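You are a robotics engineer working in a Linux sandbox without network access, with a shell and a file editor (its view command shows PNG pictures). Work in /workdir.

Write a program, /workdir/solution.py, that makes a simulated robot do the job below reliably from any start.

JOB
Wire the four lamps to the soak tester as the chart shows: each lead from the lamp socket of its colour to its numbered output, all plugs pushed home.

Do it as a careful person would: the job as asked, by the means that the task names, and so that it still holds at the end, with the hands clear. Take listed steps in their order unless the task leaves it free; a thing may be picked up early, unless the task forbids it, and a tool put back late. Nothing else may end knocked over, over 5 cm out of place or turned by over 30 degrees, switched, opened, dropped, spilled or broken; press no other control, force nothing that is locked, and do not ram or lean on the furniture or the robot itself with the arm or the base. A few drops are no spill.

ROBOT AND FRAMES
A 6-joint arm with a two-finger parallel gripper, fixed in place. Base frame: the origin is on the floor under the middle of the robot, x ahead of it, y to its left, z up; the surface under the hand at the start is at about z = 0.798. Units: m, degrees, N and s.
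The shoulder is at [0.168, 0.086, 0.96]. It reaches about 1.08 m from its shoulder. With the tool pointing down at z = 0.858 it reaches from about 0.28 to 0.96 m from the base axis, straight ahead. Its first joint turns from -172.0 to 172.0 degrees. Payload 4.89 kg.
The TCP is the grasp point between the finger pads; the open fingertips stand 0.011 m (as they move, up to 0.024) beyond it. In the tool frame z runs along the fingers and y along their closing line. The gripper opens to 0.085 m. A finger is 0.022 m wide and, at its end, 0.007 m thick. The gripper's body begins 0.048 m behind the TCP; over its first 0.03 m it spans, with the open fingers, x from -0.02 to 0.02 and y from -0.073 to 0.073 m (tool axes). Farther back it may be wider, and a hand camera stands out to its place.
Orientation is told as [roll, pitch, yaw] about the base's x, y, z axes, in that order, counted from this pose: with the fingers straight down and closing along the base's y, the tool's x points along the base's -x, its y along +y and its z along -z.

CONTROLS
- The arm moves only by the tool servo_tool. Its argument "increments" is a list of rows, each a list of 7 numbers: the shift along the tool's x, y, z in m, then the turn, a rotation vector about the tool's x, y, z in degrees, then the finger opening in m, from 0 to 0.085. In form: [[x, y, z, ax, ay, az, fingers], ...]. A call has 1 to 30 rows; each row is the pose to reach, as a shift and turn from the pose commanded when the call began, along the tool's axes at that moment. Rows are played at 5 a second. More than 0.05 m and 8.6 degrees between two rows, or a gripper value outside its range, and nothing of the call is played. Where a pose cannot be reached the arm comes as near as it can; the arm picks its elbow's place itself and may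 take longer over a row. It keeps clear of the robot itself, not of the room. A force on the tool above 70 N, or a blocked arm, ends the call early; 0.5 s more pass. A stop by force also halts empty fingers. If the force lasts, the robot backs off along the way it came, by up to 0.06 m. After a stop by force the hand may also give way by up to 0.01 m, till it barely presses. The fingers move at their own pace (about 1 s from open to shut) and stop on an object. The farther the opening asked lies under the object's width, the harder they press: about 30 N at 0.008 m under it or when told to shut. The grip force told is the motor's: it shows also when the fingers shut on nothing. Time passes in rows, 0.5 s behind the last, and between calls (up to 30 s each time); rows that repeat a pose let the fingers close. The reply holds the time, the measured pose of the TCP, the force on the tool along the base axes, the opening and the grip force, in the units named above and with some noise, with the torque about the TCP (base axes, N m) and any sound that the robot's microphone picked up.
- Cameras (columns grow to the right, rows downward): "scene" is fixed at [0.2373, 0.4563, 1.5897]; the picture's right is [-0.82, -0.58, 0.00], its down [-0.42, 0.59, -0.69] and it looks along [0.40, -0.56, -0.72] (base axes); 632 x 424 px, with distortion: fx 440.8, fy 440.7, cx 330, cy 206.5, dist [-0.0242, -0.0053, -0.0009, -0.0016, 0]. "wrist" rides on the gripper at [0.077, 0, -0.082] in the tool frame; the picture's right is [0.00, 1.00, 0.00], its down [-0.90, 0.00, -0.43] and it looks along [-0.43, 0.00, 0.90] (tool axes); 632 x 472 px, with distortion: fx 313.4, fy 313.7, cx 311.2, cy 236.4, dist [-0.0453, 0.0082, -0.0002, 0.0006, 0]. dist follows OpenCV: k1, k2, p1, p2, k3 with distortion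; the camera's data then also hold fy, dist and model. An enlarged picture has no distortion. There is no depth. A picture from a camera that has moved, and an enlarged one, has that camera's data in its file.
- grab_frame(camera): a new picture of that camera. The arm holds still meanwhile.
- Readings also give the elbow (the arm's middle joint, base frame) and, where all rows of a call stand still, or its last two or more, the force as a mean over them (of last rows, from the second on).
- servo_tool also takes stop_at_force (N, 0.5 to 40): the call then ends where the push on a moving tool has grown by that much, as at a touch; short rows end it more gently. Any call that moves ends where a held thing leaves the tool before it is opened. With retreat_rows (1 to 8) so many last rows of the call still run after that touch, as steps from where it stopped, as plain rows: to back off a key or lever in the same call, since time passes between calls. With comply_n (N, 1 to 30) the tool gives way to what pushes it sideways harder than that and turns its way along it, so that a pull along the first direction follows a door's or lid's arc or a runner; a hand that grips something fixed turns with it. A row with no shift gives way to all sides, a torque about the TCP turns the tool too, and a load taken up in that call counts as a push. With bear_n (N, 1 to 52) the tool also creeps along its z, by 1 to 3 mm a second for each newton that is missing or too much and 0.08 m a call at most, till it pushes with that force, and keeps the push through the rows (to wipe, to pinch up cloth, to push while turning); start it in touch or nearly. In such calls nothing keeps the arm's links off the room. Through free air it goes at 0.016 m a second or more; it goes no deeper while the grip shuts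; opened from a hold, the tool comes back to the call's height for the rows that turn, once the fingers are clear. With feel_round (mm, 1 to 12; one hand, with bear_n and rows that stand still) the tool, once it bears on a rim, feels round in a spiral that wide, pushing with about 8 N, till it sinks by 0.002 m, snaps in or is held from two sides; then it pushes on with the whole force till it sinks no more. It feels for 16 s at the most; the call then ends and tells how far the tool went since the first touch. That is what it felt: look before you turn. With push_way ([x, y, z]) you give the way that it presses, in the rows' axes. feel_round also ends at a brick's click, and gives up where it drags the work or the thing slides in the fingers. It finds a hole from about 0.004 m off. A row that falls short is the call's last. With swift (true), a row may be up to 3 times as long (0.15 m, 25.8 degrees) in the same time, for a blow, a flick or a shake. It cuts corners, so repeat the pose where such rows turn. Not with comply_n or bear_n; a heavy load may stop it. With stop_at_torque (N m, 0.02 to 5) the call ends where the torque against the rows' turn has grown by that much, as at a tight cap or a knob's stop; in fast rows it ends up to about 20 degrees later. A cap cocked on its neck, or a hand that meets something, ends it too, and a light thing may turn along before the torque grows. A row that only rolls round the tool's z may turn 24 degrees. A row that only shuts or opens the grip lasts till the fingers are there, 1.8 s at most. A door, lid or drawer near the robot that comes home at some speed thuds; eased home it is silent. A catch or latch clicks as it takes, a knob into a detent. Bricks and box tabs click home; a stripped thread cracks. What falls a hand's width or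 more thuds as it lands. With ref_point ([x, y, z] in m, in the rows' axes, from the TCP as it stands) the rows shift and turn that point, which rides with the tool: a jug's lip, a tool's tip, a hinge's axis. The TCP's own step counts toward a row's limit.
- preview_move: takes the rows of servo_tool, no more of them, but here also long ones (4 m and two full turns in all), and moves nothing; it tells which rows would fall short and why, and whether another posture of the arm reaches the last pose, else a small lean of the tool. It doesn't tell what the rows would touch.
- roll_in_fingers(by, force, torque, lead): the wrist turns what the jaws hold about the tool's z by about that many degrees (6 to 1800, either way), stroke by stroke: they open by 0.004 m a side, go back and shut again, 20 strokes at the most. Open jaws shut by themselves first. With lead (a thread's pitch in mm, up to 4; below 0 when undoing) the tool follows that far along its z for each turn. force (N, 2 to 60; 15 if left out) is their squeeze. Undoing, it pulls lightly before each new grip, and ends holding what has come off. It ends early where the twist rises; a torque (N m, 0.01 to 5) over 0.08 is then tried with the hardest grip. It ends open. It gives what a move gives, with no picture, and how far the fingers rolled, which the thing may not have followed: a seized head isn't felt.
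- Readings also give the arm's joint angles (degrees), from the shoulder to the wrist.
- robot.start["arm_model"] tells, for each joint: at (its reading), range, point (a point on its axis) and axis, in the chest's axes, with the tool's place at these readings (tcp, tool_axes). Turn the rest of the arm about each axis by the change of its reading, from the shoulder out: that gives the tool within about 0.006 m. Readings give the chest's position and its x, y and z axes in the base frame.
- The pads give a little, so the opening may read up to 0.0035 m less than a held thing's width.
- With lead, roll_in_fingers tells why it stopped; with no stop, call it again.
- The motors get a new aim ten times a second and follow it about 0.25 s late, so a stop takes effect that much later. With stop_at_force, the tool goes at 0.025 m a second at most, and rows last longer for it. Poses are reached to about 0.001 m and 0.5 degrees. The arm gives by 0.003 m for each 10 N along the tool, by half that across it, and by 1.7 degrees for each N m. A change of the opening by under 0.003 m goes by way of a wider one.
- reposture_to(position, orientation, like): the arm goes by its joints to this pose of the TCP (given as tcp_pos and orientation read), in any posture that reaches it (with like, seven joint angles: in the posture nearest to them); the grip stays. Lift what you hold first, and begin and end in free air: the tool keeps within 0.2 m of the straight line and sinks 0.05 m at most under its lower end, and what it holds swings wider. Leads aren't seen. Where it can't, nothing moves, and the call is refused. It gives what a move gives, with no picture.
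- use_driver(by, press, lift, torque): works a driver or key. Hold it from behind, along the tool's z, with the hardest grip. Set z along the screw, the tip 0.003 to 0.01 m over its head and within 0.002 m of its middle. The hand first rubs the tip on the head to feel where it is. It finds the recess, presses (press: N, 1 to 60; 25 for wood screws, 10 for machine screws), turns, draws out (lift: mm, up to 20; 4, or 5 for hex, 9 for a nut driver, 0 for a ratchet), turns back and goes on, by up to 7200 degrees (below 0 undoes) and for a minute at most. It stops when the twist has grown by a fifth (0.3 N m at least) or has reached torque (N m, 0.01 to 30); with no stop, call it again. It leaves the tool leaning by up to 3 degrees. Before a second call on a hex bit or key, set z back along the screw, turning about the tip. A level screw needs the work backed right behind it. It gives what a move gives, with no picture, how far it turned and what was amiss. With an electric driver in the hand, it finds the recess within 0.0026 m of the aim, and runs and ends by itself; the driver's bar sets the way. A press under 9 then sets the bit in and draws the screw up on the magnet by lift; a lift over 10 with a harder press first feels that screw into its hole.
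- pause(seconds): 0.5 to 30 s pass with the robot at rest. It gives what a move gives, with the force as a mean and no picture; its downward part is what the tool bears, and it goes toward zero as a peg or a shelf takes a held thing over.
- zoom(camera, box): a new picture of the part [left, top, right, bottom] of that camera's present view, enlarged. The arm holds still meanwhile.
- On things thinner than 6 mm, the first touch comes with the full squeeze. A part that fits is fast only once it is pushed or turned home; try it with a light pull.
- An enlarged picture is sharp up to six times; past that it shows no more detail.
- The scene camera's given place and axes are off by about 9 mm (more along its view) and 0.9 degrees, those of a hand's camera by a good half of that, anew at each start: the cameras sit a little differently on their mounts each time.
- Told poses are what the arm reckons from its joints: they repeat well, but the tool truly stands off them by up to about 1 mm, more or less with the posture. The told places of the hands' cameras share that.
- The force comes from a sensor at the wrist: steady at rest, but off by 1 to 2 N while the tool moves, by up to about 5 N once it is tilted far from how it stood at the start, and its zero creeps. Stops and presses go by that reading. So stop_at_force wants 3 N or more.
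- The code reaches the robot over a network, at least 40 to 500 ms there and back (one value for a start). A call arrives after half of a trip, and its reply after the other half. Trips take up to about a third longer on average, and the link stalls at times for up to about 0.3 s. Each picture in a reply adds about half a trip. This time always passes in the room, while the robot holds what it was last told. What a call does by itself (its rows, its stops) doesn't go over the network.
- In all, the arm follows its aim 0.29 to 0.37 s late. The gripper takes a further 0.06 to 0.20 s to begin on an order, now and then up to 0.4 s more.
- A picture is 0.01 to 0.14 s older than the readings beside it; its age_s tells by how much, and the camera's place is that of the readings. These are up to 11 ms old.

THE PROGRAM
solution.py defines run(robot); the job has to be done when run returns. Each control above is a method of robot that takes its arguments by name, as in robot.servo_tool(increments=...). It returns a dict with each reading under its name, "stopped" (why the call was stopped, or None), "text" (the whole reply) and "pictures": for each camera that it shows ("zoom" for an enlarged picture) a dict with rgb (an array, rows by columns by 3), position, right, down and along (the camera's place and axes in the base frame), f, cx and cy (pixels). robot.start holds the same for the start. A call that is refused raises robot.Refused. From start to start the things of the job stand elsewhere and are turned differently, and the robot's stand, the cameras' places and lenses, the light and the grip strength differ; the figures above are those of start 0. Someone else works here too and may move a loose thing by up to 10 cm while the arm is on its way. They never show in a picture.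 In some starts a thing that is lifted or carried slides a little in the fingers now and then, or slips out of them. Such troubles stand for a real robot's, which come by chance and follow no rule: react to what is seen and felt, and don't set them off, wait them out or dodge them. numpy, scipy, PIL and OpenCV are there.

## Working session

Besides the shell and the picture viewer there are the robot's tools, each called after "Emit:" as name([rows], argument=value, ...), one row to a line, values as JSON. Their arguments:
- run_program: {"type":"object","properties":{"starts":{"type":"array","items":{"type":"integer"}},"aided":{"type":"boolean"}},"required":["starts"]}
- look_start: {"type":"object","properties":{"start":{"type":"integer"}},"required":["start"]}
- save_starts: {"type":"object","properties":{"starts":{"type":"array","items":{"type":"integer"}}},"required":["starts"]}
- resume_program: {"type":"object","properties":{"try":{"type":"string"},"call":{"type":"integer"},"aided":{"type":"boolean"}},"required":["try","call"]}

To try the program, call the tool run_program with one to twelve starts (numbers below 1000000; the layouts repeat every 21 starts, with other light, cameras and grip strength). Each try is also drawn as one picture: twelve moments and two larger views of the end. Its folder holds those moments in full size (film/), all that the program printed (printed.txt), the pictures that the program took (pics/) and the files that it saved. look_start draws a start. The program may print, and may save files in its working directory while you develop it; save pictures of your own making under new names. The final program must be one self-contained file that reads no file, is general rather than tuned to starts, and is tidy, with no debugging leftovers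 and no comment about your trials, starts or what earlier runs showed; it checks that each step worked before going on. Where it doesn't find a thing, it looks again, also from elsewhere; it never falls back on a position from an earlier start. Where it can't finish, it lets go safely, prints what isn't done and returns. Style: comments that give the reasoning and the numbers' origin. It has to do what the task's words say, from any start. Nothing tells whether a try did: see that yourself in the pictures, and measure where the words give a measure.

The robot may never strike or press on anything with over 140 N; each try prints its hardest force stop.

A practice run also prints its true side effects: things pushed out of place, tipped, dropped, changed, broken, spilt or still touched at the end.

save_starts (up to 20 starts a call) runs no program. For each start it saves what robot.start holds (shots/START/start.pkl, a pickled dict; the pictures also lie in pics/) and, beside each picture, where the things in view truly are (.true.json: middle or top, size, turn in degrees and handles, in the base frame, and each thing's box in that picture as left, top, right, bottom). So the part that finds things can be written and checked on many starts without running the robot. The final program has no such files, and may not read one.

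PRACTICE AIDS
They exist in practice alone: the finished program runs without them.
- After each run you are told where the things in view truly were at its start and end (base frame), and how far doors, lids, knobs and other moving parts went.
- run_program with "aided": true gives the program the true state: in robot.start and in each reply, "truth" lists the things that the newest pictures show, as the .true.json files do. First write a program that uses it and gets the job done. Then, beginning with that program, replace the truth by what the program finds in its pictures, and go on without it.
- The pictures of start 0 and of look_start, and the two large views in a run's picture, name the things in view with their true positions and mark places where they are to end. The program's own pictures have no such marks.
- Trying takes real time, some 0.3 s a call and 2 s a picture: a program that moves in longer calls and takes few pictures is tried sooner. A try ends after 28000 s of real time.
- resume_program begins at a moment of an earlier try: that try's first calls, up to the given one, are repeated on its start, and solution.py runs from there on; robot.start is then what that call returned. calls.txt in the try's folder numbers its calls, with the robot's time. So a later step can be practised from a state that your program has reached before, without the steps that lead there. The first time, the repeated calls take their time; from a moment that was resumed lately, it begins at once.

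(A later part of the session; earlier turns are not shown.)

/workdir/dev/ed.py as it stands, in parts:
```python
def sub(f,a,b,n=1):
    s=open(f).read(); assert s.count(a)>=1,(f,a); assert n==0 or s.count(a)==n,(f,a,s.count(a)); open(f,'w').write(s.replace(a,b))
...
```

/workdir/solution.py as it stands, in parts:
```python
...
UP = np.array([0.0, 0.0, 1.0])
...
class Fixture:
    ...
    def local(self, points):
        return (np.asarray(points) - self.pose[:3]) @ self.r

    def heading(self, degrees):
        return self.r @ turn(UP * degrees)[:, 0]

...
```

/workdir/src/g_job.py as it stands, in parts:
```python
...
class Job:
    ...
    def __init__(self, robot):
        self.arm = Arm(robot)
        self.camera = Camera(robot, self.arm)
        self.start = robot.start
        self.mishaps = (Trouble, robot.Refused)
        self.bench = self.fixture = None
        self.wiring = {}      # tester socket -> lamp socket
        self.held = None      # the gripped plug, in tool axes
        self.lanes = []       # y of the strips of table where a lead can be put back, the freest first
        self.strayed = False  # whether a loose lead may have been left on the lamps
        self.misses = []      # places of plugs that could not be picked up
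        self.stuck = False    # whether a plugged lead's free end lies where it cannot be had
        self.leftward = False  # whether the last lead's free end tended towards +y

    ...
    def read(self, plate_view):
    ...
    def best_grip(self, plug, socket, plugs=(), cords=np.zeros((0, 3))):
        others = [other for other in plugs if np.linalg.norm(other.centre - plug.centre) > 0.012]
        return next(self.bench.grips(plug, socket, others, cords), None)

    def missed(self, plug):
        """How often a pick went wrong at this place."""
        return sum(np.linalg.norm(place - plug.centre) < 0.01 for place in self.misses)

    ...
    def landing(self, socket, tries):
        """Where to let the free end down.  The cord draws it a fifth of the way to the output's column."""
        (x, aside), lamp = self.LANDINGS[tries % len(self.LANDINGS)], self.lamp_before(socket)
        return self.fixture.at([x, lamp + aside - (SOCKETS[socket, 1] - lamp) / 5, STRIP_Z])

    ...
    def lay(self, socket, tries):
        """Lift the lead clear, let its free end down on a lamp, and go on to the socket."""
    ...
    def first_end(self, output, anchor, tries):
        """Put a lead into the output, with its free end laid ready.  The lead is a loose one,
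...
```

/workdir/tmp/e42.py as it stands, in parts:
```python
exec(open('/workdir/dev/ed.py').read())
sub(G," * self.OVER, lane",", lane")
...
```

```bash
cd /workdir; sed -n 880,1135p solution.py
```

```text
    for surface in fixture.pose[2] + np.array([TABLE_Z, RIM_Z, STRIP_Z]):  # the highest hit counts
        hits = view.p + rays * (surface + CORD_R - view.p[2]) / rays[:, 2:]
        lands = fixture.height(hits) > surface - 0.004
        points[lands] = hits[lands]
    return points


# ---------------------------------------------------------------- the chart

class Chart:
    """The wiring chart: an A3 card that stands on the table and leans back.  Its
    axes run to the right and up the card from the middle of its lower edge."""

    WIDTH, TALL, SLOPE = 0.42, 0.297, 56.0
    # Middles of its coloured fields, triangulated: lamp A orange, lamp A blue, lamp B ...
    FIELDS = np.array([[u, 0.188 - 0.0413 * row, 0] for row in range(4) for u in (-0.027, 0.130)])

    def __init__(self, fixture, pose):
        self.origin = fixture.at([pose[0], pose[1], TABLE_Z])
        back = fixture.heading(pose[2])
        right = np.cross(back, UP)
        up = turn(right * self.SLOPE) @ back
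        self.r = np.c_[right, up, np.cross(right, up)]

    def at(self, local):
        return self.origin + local @ self.r.T

    def distance(self, points):
        """Distance from the card and the room behind it."""
        u, v, front = np.moveaxis((points - self.origin) @ self.r, -1, 0)
        return np.linalg.norm(np.maximum([np.abs(u) - self.WIDTH / 2, v - self.TALL, front], 0), axis=0)


def find_chart(view, fixture):
    """The chart, and the rays to the middles of its eight fields."""
    pixels = np.zeros((8, 2))
    for first, colour in enumerate(COLOURS):
        shapes, _ = cv2.findContours(view.mask(colour, 0.7), cv2.RETR_EXTERNAL, cv2.CHAIN_APPROX_SIMPLE)
        fields = [cv2.moments(cv2.convexHull(shape)) for shape in shapes
                  if cv2.contourArea(shape) > max(150, 0.8 * cv2.contourArea(cv2.convexHull(shape)))]
        fields = sorted(fields, key=lambda m: -m["m00"])[:4]
        if len(fields) < 4:
            raise Trouble("the chart's fields are not all in view")
        middles = np.array([[m["m10"] / m["m00"], m["m01"] / m["m00"]] for m in fields])
        pixels[first::2] = middles[np.argsort(-view.rays(middles)[:, 2])]
    fit = least_squares(lambda pose: (view.project(Chart(fixture, pose).at(Chart.FIELDS)) - pixels).ravel(),
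                        [0.17, 0.0, 0.0], x_scale=[0.01, 0.01, 3.0])
    chart = Chart(fixture, fit.x)
    if np.abs(fit.fun).max() > 0.012 * view.scale(chart.origin):  # under a third of a row
        raise Trouble("the coloured fields in view do not form the chart")
    return chart, view.rays(pixels)


def figure(view, centre, right, up, half_width, half_height):
    """A flat patch of the world as seen from straight ahead, two pixels to the millimetre."""
    u, v = np.meshgrid(np.arange(-half_width, half_width, 5e-4), np.arange(half_height, -half_height, -5e-4))
    patch = view.sample("grey", centre + u[..., None] * right + v[..., None] * up, 0.0)
    return cv2.GaussianBlur(patch.astype(np.float32), (0, 0), 1.2)


def read_chart(chart_view, plate_view, fixture):
    """The chart, and for each lamp socket the tester's socket that it names.  The chart's
    white figures are matched with the black ones on the plate behind the outputs."""
    chart, rays = find_chart(chart_view, fixture)
    right, up, normal = chart.r.T
    middles = chart_view.p + rays * ((chart.origin - chart_view.p) @ normal / (rays @ normal))[:, None]
    numbers = [figure(plate_view, fixture.at([0.108, y, 0.026]), -fixture.y, UP, 0.022, 0.023) for y in COLUMN_Y]
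    match = np.zeros((8, 8))
    for size in (0.8, 0.87, 0.94, 1.01):  # the chart's figures are about a tenth smaller
        for lamp, middle in enumerate(middles):
            written = -figure(chart_view, middle, right * size, up * size, 0.015, 0.0165)
            match[lamp] = np.maximum(match[lamp], [cv2.matchTemplate(number, written, cv2.TM_CCOEFF_NORMED).max()
                                                   for number in numbers])
    _, outputs = linear_sum_assignment(-match)
    if match[range(8), outputs].min() < 0.7 or (match.argmax(1) != outputs).sum() > 1:
        raise Trouble("the chart's figures are not clear")
    return chart, [8 + int(output) for output in outputs]


# ---------------------------------------------------------------- planning

# A plug lies flat and goes in upright, so it is gripped at a slant, from behind.  The
# fingers stay behind its front face, and the camera stays clear of the bench both ways.
SLANT, BITE, OPEN = 40.0, 0.0068, 0.028
PINCH = 0.018  # the opening for taking a cord
BACK_OFF = 0.04  # the last look at a plug is taken this far back along the fingers


class Grip:
    """A way to hold a plug.  `back` points from its axis to the camera's side; `bite` is how
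    far the fingertips reach past the axis.  With `skew` the closing fingers turn the plug."""

    def __init__(self, plug, back, slant=SLANT, bite=BITE, skew=0.0):
        self.seen, self.opening = plug, OPEN + 0.0005 * abs(skew)
        pin = turn(back * skew) @ plug.pin
        self.plug = Plug(plug.along(-0.005) + 0.005 * pin, pin)
        cos, sin = np.cos(np.radians(slant)), np.sin(np.radians(slant))
        x, z = pin * sin + back * cos, pin * cos - back * sin
        self.r = np.c_[x, np.cross(z, x), z]
        corner = self.plug.along(PLUG_HALF - 0.003 - 2 * FINGER_HALF * sin) - back * bite
        self.p = corner - self.r @ [-FINGER_HALF, 0, TIP_Z]
        self.held = self.plug.seen_from(self.p, self.r)
        self.cost = 0.0

    def backed(self, distance):
        return self.p - distance * self.r[:, 2], self.r


# Ways to grip as (cost, roll about the plug, slant, bite, skew), the firmest first.
GRIPS = sorted((abs(roll) / 12 + abs(slant - SLANT) / 6 + (BITE - bite) * 700 + abs(skew) / 9,
                roll, slant, bite, skew)
               for roll in (0, -7, 7, *range(-165, -14, 15), *range(15, 181, 15))
               for slant in (SLANT, 43, 46, 49, 35, 30, 24)
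               for bite in (BITE, 0.0058, 0.0048, 0.0038, 0.0028)
               for skew in ((0, -10, 10, -20, 20, -30, 30) if abs(roll) < 10 else (0,)))


def upright(held, heading):
    """Tool axes that point the held plug down, with the fingers along the heading."""
    across = unit(UP - held.pin[2] * held.pin)
    return np.c_[-UP, heading, np.cross(-UP, heading)] @ np.array([held.pin, across, np.cross(held.pin, across)])


class Bench:
    """What stands on the bench, and the moves that keep clear of it."""

    def __init__(self, arm, fixture, chart=None):
        self.arm, self.fixture, self.chart = arm, fixture, chart
        self.seated = set()  # sockets that hold a plug

    def plug_in(self, socket):
        return Plug(self.fixture.sockets[socket] + PLUG_HALF * UP, -UP)

    def gap(self, p, r, opening, q=None, plugs=(), besides=None):
        """The least distance of the hand, and with q of the wrist too, from the things."""
        balls = hand_balls(round(opening, 3))
        centres, radii = p + balls[:, :3] @ r.T, balls[:, 3]
        if q is not None:
            wrist = self.arm.model.balls(q)
            centres, radii = np.vstack([centres, wrist[:, :3]]), np.r_[radii, wrist[:, 3]]
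        distance = self.fixture.distance(centres)
        if self.chart is not None:  # its place is known to a centimetre
            distance = np.minimum(distance, self.chart.distance(centres) - 0.012)
        for plug in [*plugs, *(self.plug_in(s) for s in self.seated - {besides})]:
            distance = np.minimum(distance, segment_distance(centres, plug.along(0.01), plug.along(-0.018)) - PLUG_R)
        return float((distance - radii).min())

    def among_leads(self, p, r):
        """Whether the hand is down where the arches of plugged leads stand."""
        balls = hand_balls(OPEN)
        x, y, z = self.fixture.local(p + balls[:, :3] @ r.T).T
        return any(np.any((np.hypot(x - SOCKETS[s, 0], y - SOCKETS[s, 1]) < 0.06 + balls[:, 3])
                          & (z < 0.11 + balls[:, 3])) for s in self.seated)

    def passable(self, poses, q, margin):
        """Whether the arm can follow the poses from joint angles q and keep a margin."""
        joints = self.arm.joints_along(poses, q)
        return joints is not None and all(self.gap(p, r, max(OPEN, self.arm.opening), q) >= margin
                                          for (p, r), q in zip(poses, joints))

    def clear(self, stations, point=np.zeros(3), margin=0.003):
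        """Whether a path from here can be taken.  Out of a tight place, it need only not get tighter."""
        arm = self.arm
        here = self.gap(arm.aim_p, arm.aim_r, max(OPEN, arm.opening), arm.q)
        poses = arm.rows(stations, point)
        return self.passable(poses, arm.q, min(margin, here - 0.001)) and arm.allows(poses)

    def route(self, p, r):
        """Stations to a pose with an empty hand: up, across and down."""
        arm = self.arm
        if arm.model.solve(p, r) is None:
            return None
        for mind_leads in (True, False):
            for height in (0.06, 0.11, 0.16, 0.22):
                for inward in (0.0, 0.06):  # far out, the arm cannot rise without drawing in
                    ends = []
                    for place, rot in ((arm.aim_p, arm.aim_r), (p, r)):
                        rise = max(0.0, self.fixture.pose[2] + height - place[2])
                        ends.append((place + rise * UP + min(inward, rise) * level(arm.model.points[0] - place), rot))
                    risen = arm.joints_along(arm.rows(ends[:1]))
                    across = risen and arm.swing(*ends[1], start=ends[0], q=risen[-1])
                    poses = across and arm.rows(across, start=ends[0])
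                    if (poses and self.passable(poses, risen[-1], 0.01)
                            and not (mind_leads and any(self.among_leads(*pose) for pose in poses))
                            and self.clear([ends[0], *across, (p, r)], margin=0.001)):
                        return [ends[0], *across, (p, r)]
        return None

    def plugging_axes(self, held, socket, depth=PIN):
        """Tool axes for pushing the held plug this deep into a socket, the best first.  At a lamp
        socket the hand leans over the lamps.  At the tester it leans along the row, over the outputs
        that are still free, so that the cord can trail off sideways to the lamps."""
        for degrees in (0, -12, 12, -25, 25, -40, 40) if socket < 8 else (-68, -60, -76, -50, -84, -40, -25, 0):
            r = upright(held, self.fixture.heading(degrees))
            p = self.fixture.sockets[socket] - depth * UP - r @ held.tip
            q = self.arm.model.solve(p, r)
            if (q is not None and self.gap(p, r, OPEN, q, besides=socket) > 0.001
                    and self.arm.joints_along([(p + 0.05 * UP, r), (p - 0.06 * r[:, 2], r)], q) is not None):
                yield r

    def within_reach(self, grip):
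        """Whether the arm can come to a grip and lift from it, with a little to spare."""
        model, behind = self.arm.model, grip.backed(BACK_OFF)[0]
        q = model.solve(grip.p, grip.r)
        poses = [(p, grip.r) for p in (grip.p, (grip.p + behind) / 2, behind, behind + 0.05 * UP, grip.p + 0.03 * UP)]
        joints = q is not None and self.arm.joints_along(poses, q)
        return bool(joints) and all(model.margin(q) > 2 and self.gap(*pose, grip.opening, q) > 0.0012
                                    for pose, q in zip(poses, joints))

    def grips(self, plug, socket, plugs=(), cords=np.zeros((0, 3))):
        """The grips on a plug that can be made and suit the socket, the best first.
        `plugs` and the points on `cords` are things that the fingers must not land on."""
        top = UP - plug.pin[2] * plug.pin
        top = unit(top) if np.linalg.norm(top) > 0.2 else unit(np.cross(plug.pin, self.fixture.y))
        cords = cords[np.linalg.norm(cords - plug.centre, axis=1) < 0.04]
        suits, reached = {}, {}
        for cost, roll, slant, bite, skew in GRIPS:
            if abs(roll) > 50 and abs(plug.pin[2]) < 0.5:
                continue
            grip = Grip(plug, turn(plug.pin * roll) @ top, slant, bite, skew)
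            if not (reached.get((roll, slant, skew), True) and suits.get((slant, bite), True)):
                continue
            x, y, z = ((cords - grip.p) @ grip.r).T
            if np.any((np.abs(x) < FINGER_HALF + CORD_R) & (z < TIP_Z + CORD_R)
                      & (np.abs(y) < grip.opening / 2 + 0.0085)):
                continue
            # 1.4 mm at the round model of a fingertip is 0.6 mm at its true corner.
            if any(self.gap(*grip.backed(d), grip.opening, None, plugs) < 0.0014
                   for d in (0.0, 0.012, 0.025, BACK_OFF)):
                continue
            if (roll, slant, skew) not in reached:
                reached[roll, slant, skew] = self.within_reach(grip)
            if (slant, bite) not in suits:
                suits[slant, bite] = next(self.plugging_axes(grip.held, socket), None) is not None
            if reached[roll, slant, skew] and suits[slant, bite]:
                grip.cost = cost
                yield grip

    def pinch(self, points, plugs, cords):
        """The tool pose that takes a flat-lying cord from above, at the first of the points where
        there is room, or None.  `cords` holds the points of all cords nearby, this one too."""
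        for point in points:
            near = cords[np.linalg.norm(cords - point, axis=1) < 0.009]
            middle = np.r_[near.mean(0)[:2], point[2]]
            along = level(np.linalg.svd((near - middle) * [1, 1, 0], full_matrices=False)[2][0] + 1e-9)
            across = np.cross(UP, along)
            x, y = np.abs((cords - middle) @ np.c_[along, across]).T
            if len(near) < 20 or np.any((x < FINGER_HALF + CORD_R) & (y > 0.005) & (y < PINCH / 2 + 0.009)):
                continue
            p = middle + (TIP_Z - CORD_R) * UP  # the fingertips on the surface
            for r in (np.c_[along, -across, -UP], np.c_[-along, across, -UP]):
                q = self.arm.model.solve(p, r) if self.gap(p + 0.002 * UP, r, PINCH, None, plugs) > 0.001 else None
                if q is not None and self.arm.model.follow(q, p + 0.06 * UP, r) is not None:
                    return p, r
        return None
```

```bash
cd /workdir; for n in 1385 1494 1792; do sed -n ${n}p solution.py; done; grep -n -i -E "trial|start [0-9]|earlier run|log\(|DEV|truth|tries" solution.py | cut -c1-160; python3 -m pyflakes solution.py 2>&1 | head
```

```text
        self.lanes = sorted(np.sign(own) * np.arange(0.32, 0.55, 0.02), key=lambda lane: np.sum(np.abs(y - lane) < 0.025))
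            hang = 0.055 * fixture.heading(heading - 30) - 0.21 * UP  # about here hangs the free plug, from the held one
        grip = plug and self.fixture.local(plug.centre)[0] < -0.035 and self.missed(plug) < 2 and self.best_grip(plug, socket)
50:    """A step did not work out; the caller looks again and retries."""
500:    return -0.4 * np.log(view.sample("grey", points) + 10)
508:    tries = guess + np.array([[x, y, 0] for x in grid for y in grid])
509:    step = (ring_profile(view, index, tries[:, None] + CIRCLE[::2] * (radius - 0.002))
510:            - ring_profile(view, index, tries[:, None] + CIRCLE[::2] * (radius + 0.002)))
511:    centre = tries[np.clip(np.nan_to_num(step), -0.2, 0.2).mean(1).argmax()]
768:PIN_TRIES = np.array([[np.cos(a) * np.cos(dip), np.sin(a) * np.cos(dip), -np.sin(dip)]
788:        centres, pins = np.repeat(places, len(PIN_TRIES), axis=0), np.tile(PIN_TRIES, (len(places), 1))
1149:    # lamp's flat top, 80 mm wide.  A lead that was bent before drifts less, so later tries differ.
1467:    def landing(self, socket, tries):
1469:        (x, aside), lamp = self.LANDINGS[tries % len(self.LANDINGS)], self.lamp_before(socket)
1487:    def lay(self, socket, tries):
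1493:            target = self.landing(socket, tries) + further * fixture.x
1627:        # The picture tells least along the fingers' heading, so the pin tries that way first.
1772:    def first_end(self, output, anchor, tries):
1780:        self.lay(output, tries)
python3.13: No module named pyflakes
```

```bash
cd /workdir; python3 - <<'E'
exec(open('dev/ed.py').read())
sub(G,"""        self.lanes = sorted(np.sign(own) * np.arange(0.32, 0.55, 0.02), key=lambda lane: np.sum(np.abs(y - lane) < 0.025))
""","""        lanes = np.sign(own) * np.arange(0.32, 0.55, 0.02)
        self.lanes = sorted(lanes, key=lambda lane: np.sum(np.abs(y - lane) < 0.025))
""")
sub(G,"""            hang = 0.055 * fixture.heading(heading - 30) - 0.21 * UP  # about here hangs the free plug, from the held one
""","""            # The cord leaves the held plug upwards and arches over, so the free plug hangs about here from it.
            hang = 0.055 * fixture.heading(heading - 30) - 0.21 * UP
""")
sub(G,"""        grip = plug and self.fixture.local(plug.centre)[0] < -0.035 and self.missed(plug) < 2 and self.best_grip(plug, socket)
""","""        free = plug and self.fixture.local(plug.centre)[0] < -0.035 and self.missed(plug) < 2
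        grip = free and self.best_grip(plug, socket)
""")
sub(G,"A lead that was bent before drifts less, so later tries differ.","A lead that is laid again drifts less, so the later places differ.")
sub(G,"""        self.mishaps = (Trouble, robot.Refused)
""","""        self.mishaps = (Trouble, robot.Refused, ValueError)  # the last: a fit to a picture that shows nothing
""")
s=open(G).read()
s=s.replace("def landing(self, socket, tries)","def landing(self, socket, laying)").replace("self.LANDINGS[tries %","self.LANDINGS[laying %")
s=s.replace("def lay(self, socket, tries)","def lay(self, socket, laying)").replace("self.landing(socket, tries)","self.landing(socket, laying)")
s=s.replace("def first_end(self, output, anchor, tries)","def first_end(self, output, anchor, laying)").replace("self.lay(output, tries)","self.lay(output, laying)")
open(G,'w').write(s)
E
dev/build.sh clean; python3 dev/lint.py; grep -n "tries" src/g_job.py; cat dev/lint.py; sed -n 1140,1175p solution.py
```

```text
1867 solution.py
507:        # The picture tells least along the fingers' heading, so the pin tries that way first.
"""poor man's lint: undefined globals, unknown self attributes, unused defs, long lines"""
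import ast,builtins,sys,dis,types,re
src=open('/workdir/solution.py').read()
code=compile(src,'s','exec'); g={}; exec(code,g)
def walk(c):
    for i in dis.get_instructions(c):
        if i.opname in('LOAD_GLOBAL',) and i.argval not in g and not hasattr(builtins,i.argval): print('undefined',i.argval,c.co_name,i.positions.lineno)
    for k in c.co_consts:
        if isinstance(k,types.CodeType): walk(k)
walk(code)
t=ast.parse(src)
defined=set()
for n in ast.walk(t):
    if isinstance(n,ast.FunctionDef): defined.add(n.name)
    if isinstance(n,ast.Attribute) and isinstance(n.ctx,ast.Store): defined.add(n.attr)
    if isinstance(n,ast.ClassDef):
        for b in n.body:
            if isinstance(b,ast.Assign):
                for x in ast.walk(b.targets[0]):
                    if isinstance(x,ast.Name): defined.add(x.id)
for n in ast.walk(t):
    if isinstance(n,ast.Attribute):
        v=n.value; name=v.id if isinstance(v,ast.Name) else v.attr if isinstance(v,ast.Attribute) else None
        if name in('self','arm','bench','camera','fixture','model','held','plug','grip','view') and n.attr not in defined: print('attr?',name,n.attr,n.lineno)
for n in list(defined)+[k for k in g if not k.startswith('__')]:
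    if len(re.findall(r'\b'+n+r'\b',src))<2 and not n.startswith('__'): print('unused',n)
for n in ast.walk(t):
    if isinstance(n,ast.FunctionDef):
        names=[x for x in ast.walk(n) if isinstance(x,ast.Name)]
        loads={x.id for x in names if isinstance(x.ctx,ast.Load)}
        for x in {x.id for x in names if isinstance(x.ctx,ast.Store)}|{a.arg for a in n.args.args}:
            if x not in loads and x not in('_','self'): print('unused local',n.name,x)
for i,l in enumerate(src.splitlines(),1):
    if len(l)>120: print('long',i,len(l))
    """Each lead goes into the tester first.  On the way there its other end is laid
    on top of a lamp, where it is then picked up for the lamp's socket."""

    # Height of a carried plug over the sockets: the lead hangs 0.24 m down from it.
    CARRY_Z = 0.30
    HOVER = 0.015  # height of the pin over its socket, from where the hand camera sees both
    HOME = 0.0083  # a pin that is home reads 9.4 mm deep, give or take 0.35
    # Where the free plug's pin is set down, as x and as y from the middle of a lamp.  The plug
    # comes to lie some 45 mm nearer to the tester and 20 mm towards -y, which is then amid the
    # lamp's flat top, 80 mm wide.  A lead that is laid again drifts less, so the later places differ.
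    LANDINGS = ((-0.16, 0.018), (-0.16, 0.012), (-0.145, 0.012), (-0.16, 0.0), (-0.13, 0.018), (-0.145, -0.01))
    # The hand's heading while the lead hangs: half-way between the lamps and the row of outputs,
    # which leaves the cord just enough twist for its arch to lean towards the finished leads.
    HANG_HEADINGS = (-124, -109, -139)

    TIME_LIMIT = 2700  # seconds, three times what the job takes; then no new step is begun

    def __init__(self, robot):
        self.arm = Arm(robot)
        self.camera = Camera(robot, self.arm)
        self.start = robot.start
        self.mishaps = (Trouble, robot.Refused, ValueError)  # the last: a fit to a picture that shows nothing
        self.bench = self.fixture = None
        self.wiring = {}      # tester socket -> lamp socket
        self.held = None      # the gripped plug, in tool axes
        self.lanes = []       # y of the strips of table where a lead can be put back, the freest first
        self.strayed = False  # whether a loose lead may have been left on the lamps
        self.misses = []      # places of plugs that could not be picked up
        self.stuck = False    # whether a plugged lead's free end lies where it cannot be had
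        self.leftward = False  # whether the last lead's free end tended towards +y

    def colour(self, socket):
        return COLOURS[self.wiring.get(socket, socket) % 2]

    # ---- getting about
```

Emit:
run_program(starts=[20,105,106,107,108,109,110,111,112,113,114,115])

```text
start 20: the program ran to its end; ended at 1036 s after 553 calls; force stops 0; side effects: none; picture: runs/037_start20/film.png
truly, at the start (base frame, m): orange test lead middle [0.389, 0.523, 0.743]; orange plug middle [0.285, 0.42, 0.747], turned -45.0 degrees; orange plug middle [0.493, 0.626, 0.747], turned -45.0 degrees; blue test lead middle [0.852, 0.131, 0.743]; blue plug middle [0.745, 0.03, 0.747], turned -46.0 degrees; blue plug middle [0.957, 0.233, 0.747], turned -46.0 degrees; orange test lead middle [0.345, 0.541, 0.743]; orange plug middle [0.241, 0.441, 0.747], turned -46.0 degrees; orange plug middle [0.448, 0.642, 0.747], turned -46.0 degrees; blue test lead middle [0.806, 0.053, 0.743]; blue plug middle [0.711, -0.054, 0.747], turned -41.0 degrees; blue plug middle [0.901, 0.161, 0.747], turned -41.0 degrees; orange test lead middle [0.32, 0.568, 0.743]; orange plug middle [0.214, 0.467, 0.747], turned -46.0 degrees; orange plug middle [0.427, 0.669, 0.747], turned -47.0 degrees; blue test lead middle [0.903, -0.006, 0.743]
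truly, at the end (base frame, m): orange test lead middle [0.785, 0.178, 0.851]; orange plug middle [0.81, 0.216, 0.813], turned -98.0 degrees; orange plug middle [0.711, 0.202, 0.808], turned 124.0 degrees; blue test lead middle [0.758, 0.221, 0.876]; blue plug middle [0.753, 0.159, 0.808], turned -90.0 degrees; blue plug middle [0.725, 0.301, 0.813], turned 82.0 degrees; orange test lead middle [0.653, 0.319, 0.879]; orange plug middle [0.64, 0.385, 0.813], turned -106.0 degrees; orange plug middle [0.626, 0.287, 0.808], turned 108.0 degrees; blue test lead middle [0.656, 0.305, 0.853]; blue plug middle [0.583, 0.329, 0.808], turned -54.0 degrees; blue plug middle [0.682, 0.343, 0.813], turned 67.0 degrees; orange test lead middle [0.54, 0.417, 0.853]; orange plug middle [0.598, 0.428, 0.813], turned -95.0 degrees; orange plug middle [0.456, 0.456, 0.808], turned 125.0 degrees; blue test lead middle [0.53, 0.455, 0.881]
Output 2: the free end cannot be gripped where it lies.
Output 2: the free end cannot be gripped where it lies.
All eight leads are plugged in as the chart shows.

start 105: the program ran to its end; ended at 982 s after 614 calls; force stops 0; side effects: none; picture: runs/037_start105/film.png
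truly, at the start (base frame, m): orange test lead middle [0.624, 0.036, 0.743]; orange plug middle [0.477, 0.023, 0.747], turned -79.0 degrees; orange plug middle [0.77, 0.027, 0.747], turned -95.0 degrees; blue test lead middle [0.605, -0.558, 0.743]; blue plug middle [0.458, -0.551, 0.747], turned -93.0 degrees; blue plug middle [0.751, -0.565, 0.747], turned -95.0 degrees; orange test lead middle [0.532, 0.064, 0.743]; orange plug middle [0.388, 0.059, 0.747], turned -87.0 degrees; orange plug middle [0.676, 0.066, 0.747], turned -89.0 degrees; blue test lead middle [0.663, -0.628, 0.743]; blue plug middle [0.52, -0.61, 0.747], turned -97.0 degrees; blue plug middle [0.806, -0.644, 0.747], turned -95.0 degrees; orange test lead middle [0.54, 0.122, 0.743]; orange plug middle [0.394, 0.115, 0.747], turned -88.0 degrees; orange plug middle [0.687, 0.127, 0.747], turned -88.0 degrees; blue test lead middle [0.571, -0.627, 0.745]
truly, at the end (base frame, m): orange test lead middle [0.628, -0.48, 0.847]; orange plug middle [0.675, -0.47, 0.813], turned -142.0 degrees; orange plug middle [0.595, -0.41, 0.808], turned 77.0 degrees; blue test lead middle [0.644, -0.433, 0.875]; blue plug middle [0.595, -0.47, 0.808], turned -133.0 degrees; blue plug middle [0.675, -0.351, 0.814], turned 30.0 degrees; orange test lead middle [0.638, -0.287, 0.879]; orange plug middle [0.675, -0.231, 0.813], turned -159.0 degrees; orange plug middle [0.595, -0.29, 0.808], turned 81.0 degrees; blue test lead middle [0.628, -0.417, 0.863]; blue plug middle [0.595, -0.35, 0.808], turned -118.0 degrees; blue plug middle [0.675, -0.411, 0.814], turned 37.0 degrees; orange test lead middle [0.627, -0.136, 0.856]; orange plug middle [0.675, -0.17, 0.813], turned -152.0 degrees; orange plug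 middle [0.595, -0.05, 0.808], turned 87.0 degrees; blue test lead middle [0.635, -0.297, 0.858]
All eight leads are plugged in as the chart shows.

start 106: the program ran to its end; ended at 977 s after 514 calls; force stops 0; side effects: none; picture: runs/037_start106/film.png
truly, at the start (base frame, m): orange test lead middle [0.6, 0.188, 0.743]; orange plug middle [0.453, 0.196, 0.747], turned -93.0 degrees; orange plug middle [0.746, 0.179, 0.747], turned -93.0 degrees; blue test lead middle [0.58, -0.406, 0.743]; blue plug middle [0.434, -0.402, 0.747], turned -91.0 degrees; blue plug middle [0.727, -0.408, 0.747], turned -91.0 degrees; orange test lead middle [0.716, 0.26, 0.743]; orange plug middle [0.573, 0.251, 0.747], turned -88.0 degrees; orange plug middle [0.859, 0.271, 0.747], turned -87.0 degrees; blue test lead middle [0.713, -0.445, 0.743]; blue plug middle [0.57, -0.443, 0.748], turned -93.0 degrees; blue plug middle [0.857, -0.436, 0.748], turned -84.0 degrees; orange test lead middle [0.624, 0.305, 0.744]; orange plug middle [0.49, 0.365, 0.747], turned -114.0 degrees; orange plug middle [0.755, 0.238, 0.748], turned -118.0 degrees; blue test lead middle [0.637, -0.472, 0.743]
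truly, at the end (base frame, m): orange test lead middle [0.68, -0.33, 0.847]; orange plug middle [0.725, -0.32, 0.813], turned -142.0 degrees; orange plug middle [0.646, -0.26, 0.809], turned 79.0 degrees; blue test lead middle [0.69, 0.046, 0.881]; blue plug middle [0.725, 0.101, 0.814], turned -166.0 degrees; blue plug middle [0.645, 0.04, 0.808], turned 83.0 degrees; orange test lead middle [0.689, -0.138, 0.878]; orange plug middle [0.725, -0.08, 0.813], turned -154.0 degrees; orange plug middle [0.645, -0.14, 0.808], turned 68.0 degrees; blue test lead middle [0.682, -0.265, 0.859]; blue plug middle [0.646, -0.2, 0.809], turned -65.0 degrees; blue plug middle [0.725, -0.259, 0.814], turned 31.0 degrees; orange test lead middle [0.677, 0.014, 0.856]; orange plug middle [0.725, -0.02, 0.813], turned -154.0 degrees; orange plug middle [0.645, 0.1, 0.808], turned 87.0 degrees; blue test lead middle [0.701, -0.275, 0.877]
Output 7: the blue plug is not where it was.
Output 1: the fingers landed on something.
All eight leads are plugged in as the chart shows.

start 107: the program ran to its end; ended at 864 s after 486 calls; force stops 0; side effects: none; picture: runs/037_start107/film.png
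truly, at the start (base frame, m): orange test lead middle [0.526, 0.175, 0.743]; orange plug middle [0.379, 0.182, 0.747], turned -92.0 degrees; orange plug middle [0.673, 0.173, 0.747], turned -90.0 degrees; blue test lead middle [0.634, -0.42, 0.743]; blue plug middle [0.487, -0.416, 0.747], turned -91.0 degrees; orange test lead middle [0.602, 0.204, 0.743]; orange plug middle [0.462, 0.236, 0.747], turned -103.0 degrees; orange plug middle [0.742, 0.172, 0.747], turned -105.0 degrees; blue test lead middle [0.625, -0.472, 0.743]; blue plug middle [0.483, -0.457, 0.747], turned -96.0 degrees; blue plug middle [0.768, -0.486, 0.747], turned -96.0 degrees; orange test lead middle [0.532, 0.253, 0.743]; orange plug middle [0.386, 0.239, 0.747], turned -85.0 degrees; orange plug middle [0.678, 0.265, 0.747], turned -85.0 degrees; blue test lead middle [0.553, -0.484, 0.743]; blue plug middle [0.406, -0.471, 0.747], turned -95.0 degrees
truly, at the end (base frame, m): orange test lead middle [0.623, 0.011, 0.85]; orange plug middle [0.675, -0.02, 0.813], turned -162.0 degrees; orange plug middle [0.595, 0.1, 0.808], turned 88.0 degrees; blue test lead middle [0.627, -0.148, 0.862]; blue plug middle [0.595, -0.08, 0.808], turned -116.0 degrees; blue plug middle [0.675, -0.14, 0.813], turned 39.0 degrees; orange test lead middle [0.635, -0.136, 0.879]; orange plug middle [0.675, -0.08, 0.813], turned -158.0 degrees; orange plug middle [0.595, -0.14, 0.808], turned 62.0 degrees; blue test lead middle [0.628, -0.266, 0.864]; blue plug middle [0.596, -0.2, 0.809], turned -116.0 degrees; blue plug middle [0.675, -0.26, 0.813], turned 37.0 degrees; orange test lead middle [0.634, -0.326, 0.858]; orange plug middle [0.675, -0.32, 0.813], turned -140.0 degrees; orange plug middle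 [0.595, -0.26, 0.808], turned 79.0 degrees; blue test lead middle [0.651, -0.277, 0.876]
All eight leads are plugged in as the chart shows.

start 108: the program ran to its end; ended at 919 s after 479 calls; force stops 0; side effects: none; picture: runs/037_start108/film.png
truly, at the start (base frame, m): orange test lead middle [0.499, 0.125, 0.743]; orange plug middle [0.352, 0.119, 0.747], turned -88.0 degrees; orange plug middle [0.645, 0.129, 0.747], turned -88.0 degrees; blue test lead middle [0.509, -0.45, 0.743]; blue plug middle [0.362, -0.452, 0.747], turned -89.0 degrees; blue plug middle [0.656, -0.447, 0.747], turned -89.0 degrees; orange test lead middle [0.517, 0.182, 0.743]; orange plug middle [0.374, 0.192, 0.747], turned -93.0 degrees; orange plug middle [0.661, 0.174, 0.747], turned -93.0 degrees; blue test lead middle [0.507, -0.501, 0.743]; blue plug middle [0.363, -0.5, 0.747], turned -90.0 degrees; blue plug middle [0.651, -0.5, 0.747], turned -90.0 degrees; orange test lead middle [0.567, 0.256, 0.743]; orange plug middle [0.43, 0.307, 0.747], turned -109.0 degrees; orange plug middle [0.706, 0.214, 0.747], turned -101.0 degrees; blue test lead middle [0.487, -0.549, 0.743]
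truly, at the end (base frame, m): orange test lead middle [0.59, -0.067, 0.88]; orange plug middle [0.625, -0.01, 0.813], turned -141.0 degrees; orange plug middle [0.546, -0.07, 0.809], turned 64.0 degrees; blue test lead middle [0.59, -0.009, 0.88]; blue plug middle [0.546, -0.01, 0.809], turned -109.0 degrees; blue plug middle [0.625, 0.049, 0.814], turned 29.0 degrees; orange test lead middle [0.574, -0.376, 0.868]; orange plug middle [0.624, -0.37, 0.814], turned -161.0 degrees; orange plug middle [0.545, -0.311, 0.809], turned 85.0 degrees; blue test lead middle [0.573, -0.316, 0.86]; blue plug middle [0.545, -0.25, 0.808], turned -124.0 degrees; blue plug middle [0.625, -0.31, 0.813], turned 37.0 degrees; orange test lead middle [0.575, -0.035, 0.851]; orange plug middle [0.625, -0.07, 0.813], turned -156.0 degrees; orange plug middle [0.545, 0.051, 0.809], turned 85.0 degrees; blue test lead middle [0.594, -0.324, 0.879]
All eight leads are plugged in as the chart shows.

start 109: the program ran to its end; ended at 922 s after 479 calls; force stops 0; side effects: none; picture: runs/037_start109/film.png
truly, at the start (base frame, m): orange test lead middle [0.49, 0.128, 0.743]; orange plug middle [0.343, 0.128, 0.747], turned -89.0 degrees; orange plug middle [0.637, 0.13, 0.747], turned -87.0 degrees; blue test lead middle [0.578, -0.465, 0.743]; blue plug middle [0.432, -0.478, 0.747], turned -85.0 degrees; blue plug middle [0.725, -0.451, 0.747], turned -85.0 degrees; orange test lead middle [0.606, 0.139, 0.743]; orange plug middle [0.463, 0.152, 0.747], turned -94.0 degrees; orange plug middle [0.749, 0.128, 0.747], turned -95.0 degrees; blue test lead middle [0.496, -0.488, 0.743]; blue plug middle [0.352, -0.496, 0.747], turned -86.0 degrees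; blue plug middle [0.639, -0.478, 0.747], turned -86.0 degrees; orange test lead middle [0.551, 0.193, 0.743]; orange plug middle [0.405, 0.213, 0.747], turned -98.0 degrees; orange plug middle [0.696, 0.172, 0.747], turned -98.0 degrees; blue test lead middle [0.55, -0.555, 0.743]
truly, at the end (base frame, m): orange test lead middle [0.584, -0.186, 0.88]; orange plug middle [0.625, -0.13, 0.813], turned -156.0 degrees; orange plug middle [0.545, -0.19, 0.808], turned 64.0 degrees; blue test lead middle [0.579, -0.2, 0.856]; blue plug middle [0.545, -0.13, 0.808], turned -118.0 degrees; blue plug middle [0.625, -0.19, 0.813], turned 38.0 degrees; orange test lead middle [0.578, -0.378, 0.854]; orange plug middle [0.625, -0.37, 0.813], turned -158.0 degrees; orange plug middle [0.545, -0.31, 0.808], turned 91.0 degrees; blue test lead middle [0.586, -0.004, 0.879]; blue plug middle [0.544, -0.01, 0.809], turned -109.0 degrees; blue plug middle [0.625, 0.05, 0.813], turned 20.0 degrees; orange test lead middle [0.575, -0.037, 0.854]; orange plug middle [0.625, -0.07, 0.814], turned -146.0 degrees; orange plug middle [0.544, 0.05, 0.809], turned 80.0 degrees; blue test lead middle [0.584, -0.316, 0.862]
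All eight leads are plugged in as the chart shows.

start 110: the program ran to its end; ended at 1031 s after 587 calls; force stops 0; side effects: none; picture: runs/037_start110/film.png
truly, at the start (base frame, m): orange test lead middle [0.658, 0.092, 0.743]; orange plug middle [0.511, 0.086, 0.747], turned -88.0 degrees; orange plug middle [0.804, 0.096, 0.747], turned -88.0 degrees; blue test lead middle [0.64, -0.514, 0.743]; blue plug middle [0.494, -0.51, 0.747], turned -91.0 degrees; blue plug middle [0.787, -0.517, 0.747], turned -91.0 degrees; orange test lead middle [0.724, 0.127, 0.743]; orange plug middle [0.581, 0.132, 0.747], turned -92.0 degrees; orange plug middle [0.868, 0.122, 0.747], turned -92.0 degrees; blue test lead middle [0.657, -0.551, 0.743]; blue plug middle [0.513, -0.55, 0.747], turned -90.0 degrees; blue plug middle [0.801, -0.55, 0.747], turned -90.0 degrees; orange test lead middle [0.696, 0.178, 0.743]; orange plug middle [0.549, 0.167, 0.747], turned -86.0 degrees; orange plug middle [0.842, 0.188, 0.747], turned -86.0 degrees; blue test lead middle [0.733, -0.626, 0.743]
truly, at the end (base frame, m): orange test lead middle [0.732, -0.43, 0.847]; orange plug middle [0.776, -0.42, 0.814], turned -141.0 degrees; orange plug middle [0.695, -0.36, 0.808], turned 70.0 degrees; blue test lead middle [0.746, -0.381, 0.874]; blue plug middle [0.695, -0.42, 0.808], turned -136.0 degrees; blue plug middle [0.775, -0.3, 0.813], turned 36.0 degrees; orange test lead middle [0.74, -0.238, 0.878]; orange plug middle [0.775, -0.181, 0.814], turned -141.0 degrees; orange plug middle [0.696, -0.24, 0.809], turned 58.0 degrees; blue test lead middle [0.728, -0.366, 0.864]; blue plug middle [0.696, -0.3, 0.808], turned -116.0 degrees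; blue plug middle [0.775, -0.36, 0.813], turned 34.0 degrees; orange test lead middle [0.725, -0.088, 0.854]; orange plug middle [0.775, -0.121, 0.814], turned -162.0 degrees; orange plug middle [0.695, 0.0, 0.808], turned 81.0 degrees; blue test lead middle [0.734, -0.247, 0.859]
Reading the chart: the coloured fields in view do not form the chart.
Reading the chart: the coloured fields in view do not form the chart.
Reading the chart: the coloured fields in view do not form the chart.
Reading the chart: the coloured fields in view do not form the chart.
Reading the chart: the coloured fields in view do not form the chart.
Reading the chart: the coloured fields in view do not form the chart.
Reading the chart: the coloured fields in view do not form the chart.
Reading the chart: the coloured fields in view do not form the chart.
Finding the fixture and the chart: the chart cannot be read.
Output 3: the free end cannot be gripped where it lies.
All eight leads are plugged in as the chart shows.

start 111: the program ran to its end; ended at 859 s after 482 calls; force stops 0; side effects: none; picture: runs/037_start111/film.png
truly, at the start (base frame, m): orange test lead middle [0.665, 0.234, 0.743]; orange plug middle [0.518, 0.23, 0.747], turned -89.0 degrees; orange plug middle [0.812, 0.237, 0.747], turned -89.0 degrees; blue test lead middle [0.676, -0.365, 0.743]; blue plug middle [0.53, -0.365, 0.747], turned -90.0 degrees; blue plug middle [0.823, -0.363, 0.747], turned -90.0 degrees; orange test lead middle [0.757, 0.269, 0.743]; orange plug middle [0.617, 0.3, 0.747], turned -102.0 degrees; orange plug middle [0.897, 0.238, 0.747], turned -103.0 degrees; blue test lead middle [0.692, -0.401, 0.743]; blue plug middle [0.548, -0.403, 0.747], turned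 -89.0 degrees; blue plug middle [0.836, -0.397, 0.747], turned -89.0 degrees; orange test lead middle [0.662, 0.312, 0.743]; orange plug middle [0.516, 0.319, 0.747], turned -93.0 degrees; orange plug middle [0.809, 0.303, 0.747], turned -93.0 degrees; blue test lead middle [0.742, -0.466, 0.743]
truly, at the end (base frame, m): orange test lead middle [0.729, -0.279, 0.841]; orange plug middle [0.775, -0.27, 0.813], turned -143.0 degrees; orange plug middle [0.695, -0.21, 0.808], turned 66.0 degrees; blue test lead middle [0.745, -0.231, 0.875]; blue plug middle [0.695, -0.27, 0.808], turned -143.0 degrees; blue plug middle [0.775, -0.15, 0.813], turned 39.0 degrees; orange test lead middle [0.724, 0.063, 0.848]; orange plug middle [0.775, 0.03, 0.813], turned -153.0 degrees; orange plug middle [0.696, 0.15, 0.809], turned 79.0 degrees; blue test lead middle [0.727, -0.214, 0.867]; blue plug middle [0.695, -0.15, 0.808], turned -128.0 degrees; blue plug middle [0.775, -0.21, 0.813], turned 38.0 degrees; orange test lead middle [0.748, -0.083, 0.881]; orange plug middle [0.775, -0.03, 0.813], turned -143.0 degrees; orange plug middle [0.696, -0.09, 0.809], turned 56.0 degrees; blue test lead middle [0.735, -0.095, 0.862]
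All eight leads are plugged in as the chart shows.

start 112: the program ran to its end; ended at 826 s after 479 calls; force stops 0; side effects: none; picture: runs/037_start112/film.png
truly, at the start (base frame, m): orange test lead middle [0.618, 0.202, 0.743]; orange plug middle [0.473, 0.179, 0.747], turned -81.0 degrees; orange plug middle [0.763, 0.228, 0.747], turned -80.0 degrees; blue test lead middle [0.647, -0.418, 0.743]; blue plug middle [0.501, -0.404, 0.747], turned -95.0 degrees; blue plug middle [0.793, -0.431, 0.747], turned -95.0 degrees; orange test lead middle [0.662, 0.203, 0.744]; orange plug middle [0.525, 0.246, 0.747], turned -110.0 degrees; orange plug middle [0.803, 0.173, 0.747], turned -100.0 degrees; blue test lead middle [0.555, -0.44, 0.743]; blue plug middle [0.411, -0.44, 0.747], turned -89.0 degrees; blue plug middle [0.698, -0.437, 0.747], turned -89.0 degrees; orange test lead middle [0.53, 0.226, 0.743]; orange plug middle [0.392, 0.177, 0.747], turned -71.0 degrees; orange plug middle [0.669, 0.275, 0.747], turned -71.0 degrees; blue test lead middle [0.538, -0.502, 0.743]
truly, at the end (base frame, m): orange test lead middle [0.636, -0.136, 0.88]; orange plug middle [0.675, -0.08, 0.813], turned -149.0 degrees; orange plug middle [0.595, -0.14, 0.808], turned 59.0 degrees; blue test lead middle [0.645, -0.281, 0.875]; blue plug middle [0.595, -0.32, 0.808], turned -135.0 degrees; blue plug middle [0.675, -0.2, 0.813], turned 38.0 degrees; orange test lead middle [0.622, 0.012, 0.851]; orange plug middle [0.675, -0.02, 0.814], turned -148.0 degrees; orange plug middle [0.595, 0.1, 0.808], turned 70.0 degrees; blue test lead middle [0.629, -0.147, 0.859]; blue plug middle [0.595, -0.08, 0.808], turned -106.0 degrees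; blue plug middle [0.675, -0.14, 0.813], turned 31.0 degrees; orange test lead middle [0.634, -0.325, 0.859]; orange plug middle [0.675, -0.32, 0.813], turned -140.0 degrees; orange plug middle [0.595, -0.26, 0.808], turned 76.0 degrees; blue test lead middle [0.634, -0.266, 0.862]
All eight leads are plugged in as the chart shows.

start 113: the program ran to its end; ended at 895 s after 497 calls; force stops 0; side effects: none; picture: runs/037_start113/film.png
truly, at the start (base frame, m): orange test lead middle [0.641, 0.111, 0.743]; orange plug middle [0.494, 0.104, 0.747], turned -88.0 degrees; orange plug middle [0.787, 0.117, 0.747], turned -89.0 degrees; blue test lead middle [0.679, -0.492, 0.743]; blue plug middle [0.533, -0.499, 0.747], turned -87.0 degrees; blue plug middle [0.826, -0.483, 0.747], turned -87.0 degrees; orange test lead middle [0.564, 0.113, 0.745]; orange plug middle [0.422, 0.13, 0.747], turned -93.0 degrees; orange plug middle [0.698, 0.066, 0.747], turned -114.0 degrees; blue test lead middle [0.604, -0.547, 0.743]; blue plug middle [0.463, -0.551, 0.747], turned -77.0 degrees; blue plug middle [0.736, -0.595, 0.747], turned -121.0 degrees; orange test lead middle [0.658, 0.204, 0.743]; orange plug middle [0.516, 0.17, 0.747], turned -82.0 degrees; orange plug middle [0.8, 0.243, 0.747], turned -76.0 degrees; blue test lead middle [0.538, -0.589, 0.743]
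truly, at the end (base frame, m): orange test lead middle [0.637, -0.237, 0.88]; orange plug middle [0.675, -0.18, 0.813], turned -147.0 degrees; orange plug middle [0.595, -0.24, 0.808], turned 61.0 degrees; blue test lead middle [0.646, -0.381, 0.875]; blue plug middle [0.596, -0.42, 0.809], turned -136.0 degrees; blue plug middle [0.675, -0.3, 0.813], turned 38.0 degrees; orange test lead middle [0.631, -0.429, 0.853]; orange plug middle [0.675, -0.42, 0.813], turned -104.0 degrees; orange plug middle [0.595, -0.36, 0.808], turned 44.0 degrees; blue test lead middle [0.63, -0.248, 0.856]; blue plug middle [0.595, -0.18, 0.808], turned -104.0 degrees; blue plug middle [0.675, -0.24, 0.813], turned 32.0 degrees; orange test lead middle [0.628, -0.087, 0.853]; orange plug middle [0.675, -0.12, 0.813], turned -142.0 degrees; orange plug middle [0.595, 0.0, 0.808], turned 83.0 degrees; blue test lead middle [0.633, -0.367, 0.862]
All eight leads are plugged in as the chart shows.

start 114: the program ran to its end; ended at 933 s after 525 calls; force stops 0; side effects: none; picture: runs/037_start114/film.png
truly, at the start (base frame, m): orange test lead middle [0.558, -0.279, 0.743]; orange plug middle [0.455, -0.175, 0.747], turned -136.0 degrees; orange plug middle [0.66, -0.385, 0.747], turned -136.0 degrees; blue test lead middle [0.133, -0.709, 0.743]; blue plug middle [0.026, -0.609, 0.747], turned -133.0 degrees; blue plug middle [0.241, -0.809, 0.747], turned -133.0 degrees; orange test lead middle [0.589, -0.254, 0.743]; orange plug middle [0.491, -0.149, 0.747], turned -137.0 degrees; orange plug middle [0.689, -0.358, 0.747], turned -137.0 degrees; blue test lead middle [0.179, -0.797, 0.743]; blue plug middle [0.082, -0.69, 0.747], turned -137.0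 degrees; blue plug middle [0.277, -0.902, 0.747], turned -137.0 degrees; orange test lead middle [0.708, -0.315, 0.743]; orange plug middle [0.613, -0.202, 0.747], turned -140.0 degrees; orange plug middle [0.801, -0.428, 0.747], turned -140.0 degrees; blue test lead middle [0.105, -0.795, 0.743]
truly, at the end (base frame, m): orange test lead middle [0.246, -0.704, 0.876]; orange plug middle [0.285, -0.738, 0.815], turned 173.0 degrees; orange plug middle [0.271, -0.641, 0.81], turned 29.0 degrees; blue test lead middle [0.518, -0.441, 0.885]; blue plug middle [0.485, -0.428, 0.808], turned -105.0 degrees; blue plug middle [0.584, -0.442, 0.813], turned -117.0 degrees; orange test lead middle [0.39, -0.582, 0.879]; orange plug middle [0.456, -0.569, 0.813], turned 166.0 degrees; orange plug middle [0.357, -0.555, 0.808], turned 22.0 degrees; blue test lead middle [0.291, -0.678, 0.877]; blue plug middle [0.23, -0.682, 0.808], turned -177.0 degrees; blue plug middle [0.371, -0.654, 0.813], turned -8.0 degrees; orange test lead middle [0.483, -0.502, 0.881]; orange plug middle [0.541, -0.484, 0.813], turned 167.0 degrees; orange plug middle [0.442, -0.47, 0.808], turned 29.0 degrees; blue test lead middle [0.295, -0.672, 0.862]
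Output 1: the lead is caught on something.
All eight leads are plugged in as the chart shows.

start 115: the program ran to its end; ended at 902 s after 474 calls; force stops 0; side effects: none; picture: runs/037_start115/film.png
truly, at the start (base frame, m): orange test lead middle [0.299, 0.405, 0.743]; orange plug middle [0.194, 0.302, 0.747], turned -46.0 degrees; orange plug middle [0.405, 0.506, 0.747], turned -46.0 degrees; blue test lead middle [0.722, 0.002, 0.743]; blue plug middle [0.622, -0.106, 0.747], turned -42.0 degrees; orange test lead middle [0.339, 0.508, 0.744]; orange plug middle [0.229, 0.416, 0.747], turned -48.0 degrees; orange plug middle [0.458, 0.589, 0.747], turned -56.0 degrees; blue test lead middle [0.729, -0.047, 0.743]; blue plug middle [0.63, -0.15, 0.747], turned -44.0 degrees; blue plug middle [0.828, 0.058, 0.747], turned -44.0 degrees; orange test lead middle [0.235, 0.468, 0.743]; orange plug middle [0.156, 0.345, 0.747], turned -30.0 degrees; orange plug middle [0.321, 0.586, 0.747], turned -35.0 degrees; blue test lead middle [0.787, -0.064, 0.743]; blue plug middle [0.684, -0.169, 0.747], turned -44.0 degrees
truly, at the end (base frame, m): orange test lead middle [0.469, 0.343, 0.85]; orange plug middle [0.527, 0.357, 0.813], turned -109.0 degrees; orange plug middle [0.386, 0.386, 0.809], turned 124.0 degrees; blue test lead middle [0.587, 0.232, 0.849]; blue plug middle [0.513, 0.258, 0.808], turned -66.0 degrees; blue plug middle [0.612, 0.272, 0.813], turned 79.0 degrees; orange test lead middle [0.712, 0.107, 0.857]; orange plug middle [0.739, 0.145, 0.813], turned -79.0 degrees; orange plug middle [0.64, 0.131, 0.808], turned 111.0 degrees; blue test lead middle [0.665, 0.149, 0.865]; blue plug middle [0.597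, 0.173, 0.808], turned -73.0 degrees; blue plug middle [0.697, 0.188, 0.813], turned 80.0 degrees; orange test lead middle [0.596, 0.265, 0.863]; orange plug middle [0.569, 0.315, 0.813], turned -97.0 degrees; orange plug middle [0.555, 0.216, 0.808], turned -178.0 degrees; blue test lead middle [0.689, 0.157, 0.877]
All eight leads are plugged in as the chart shows.
```

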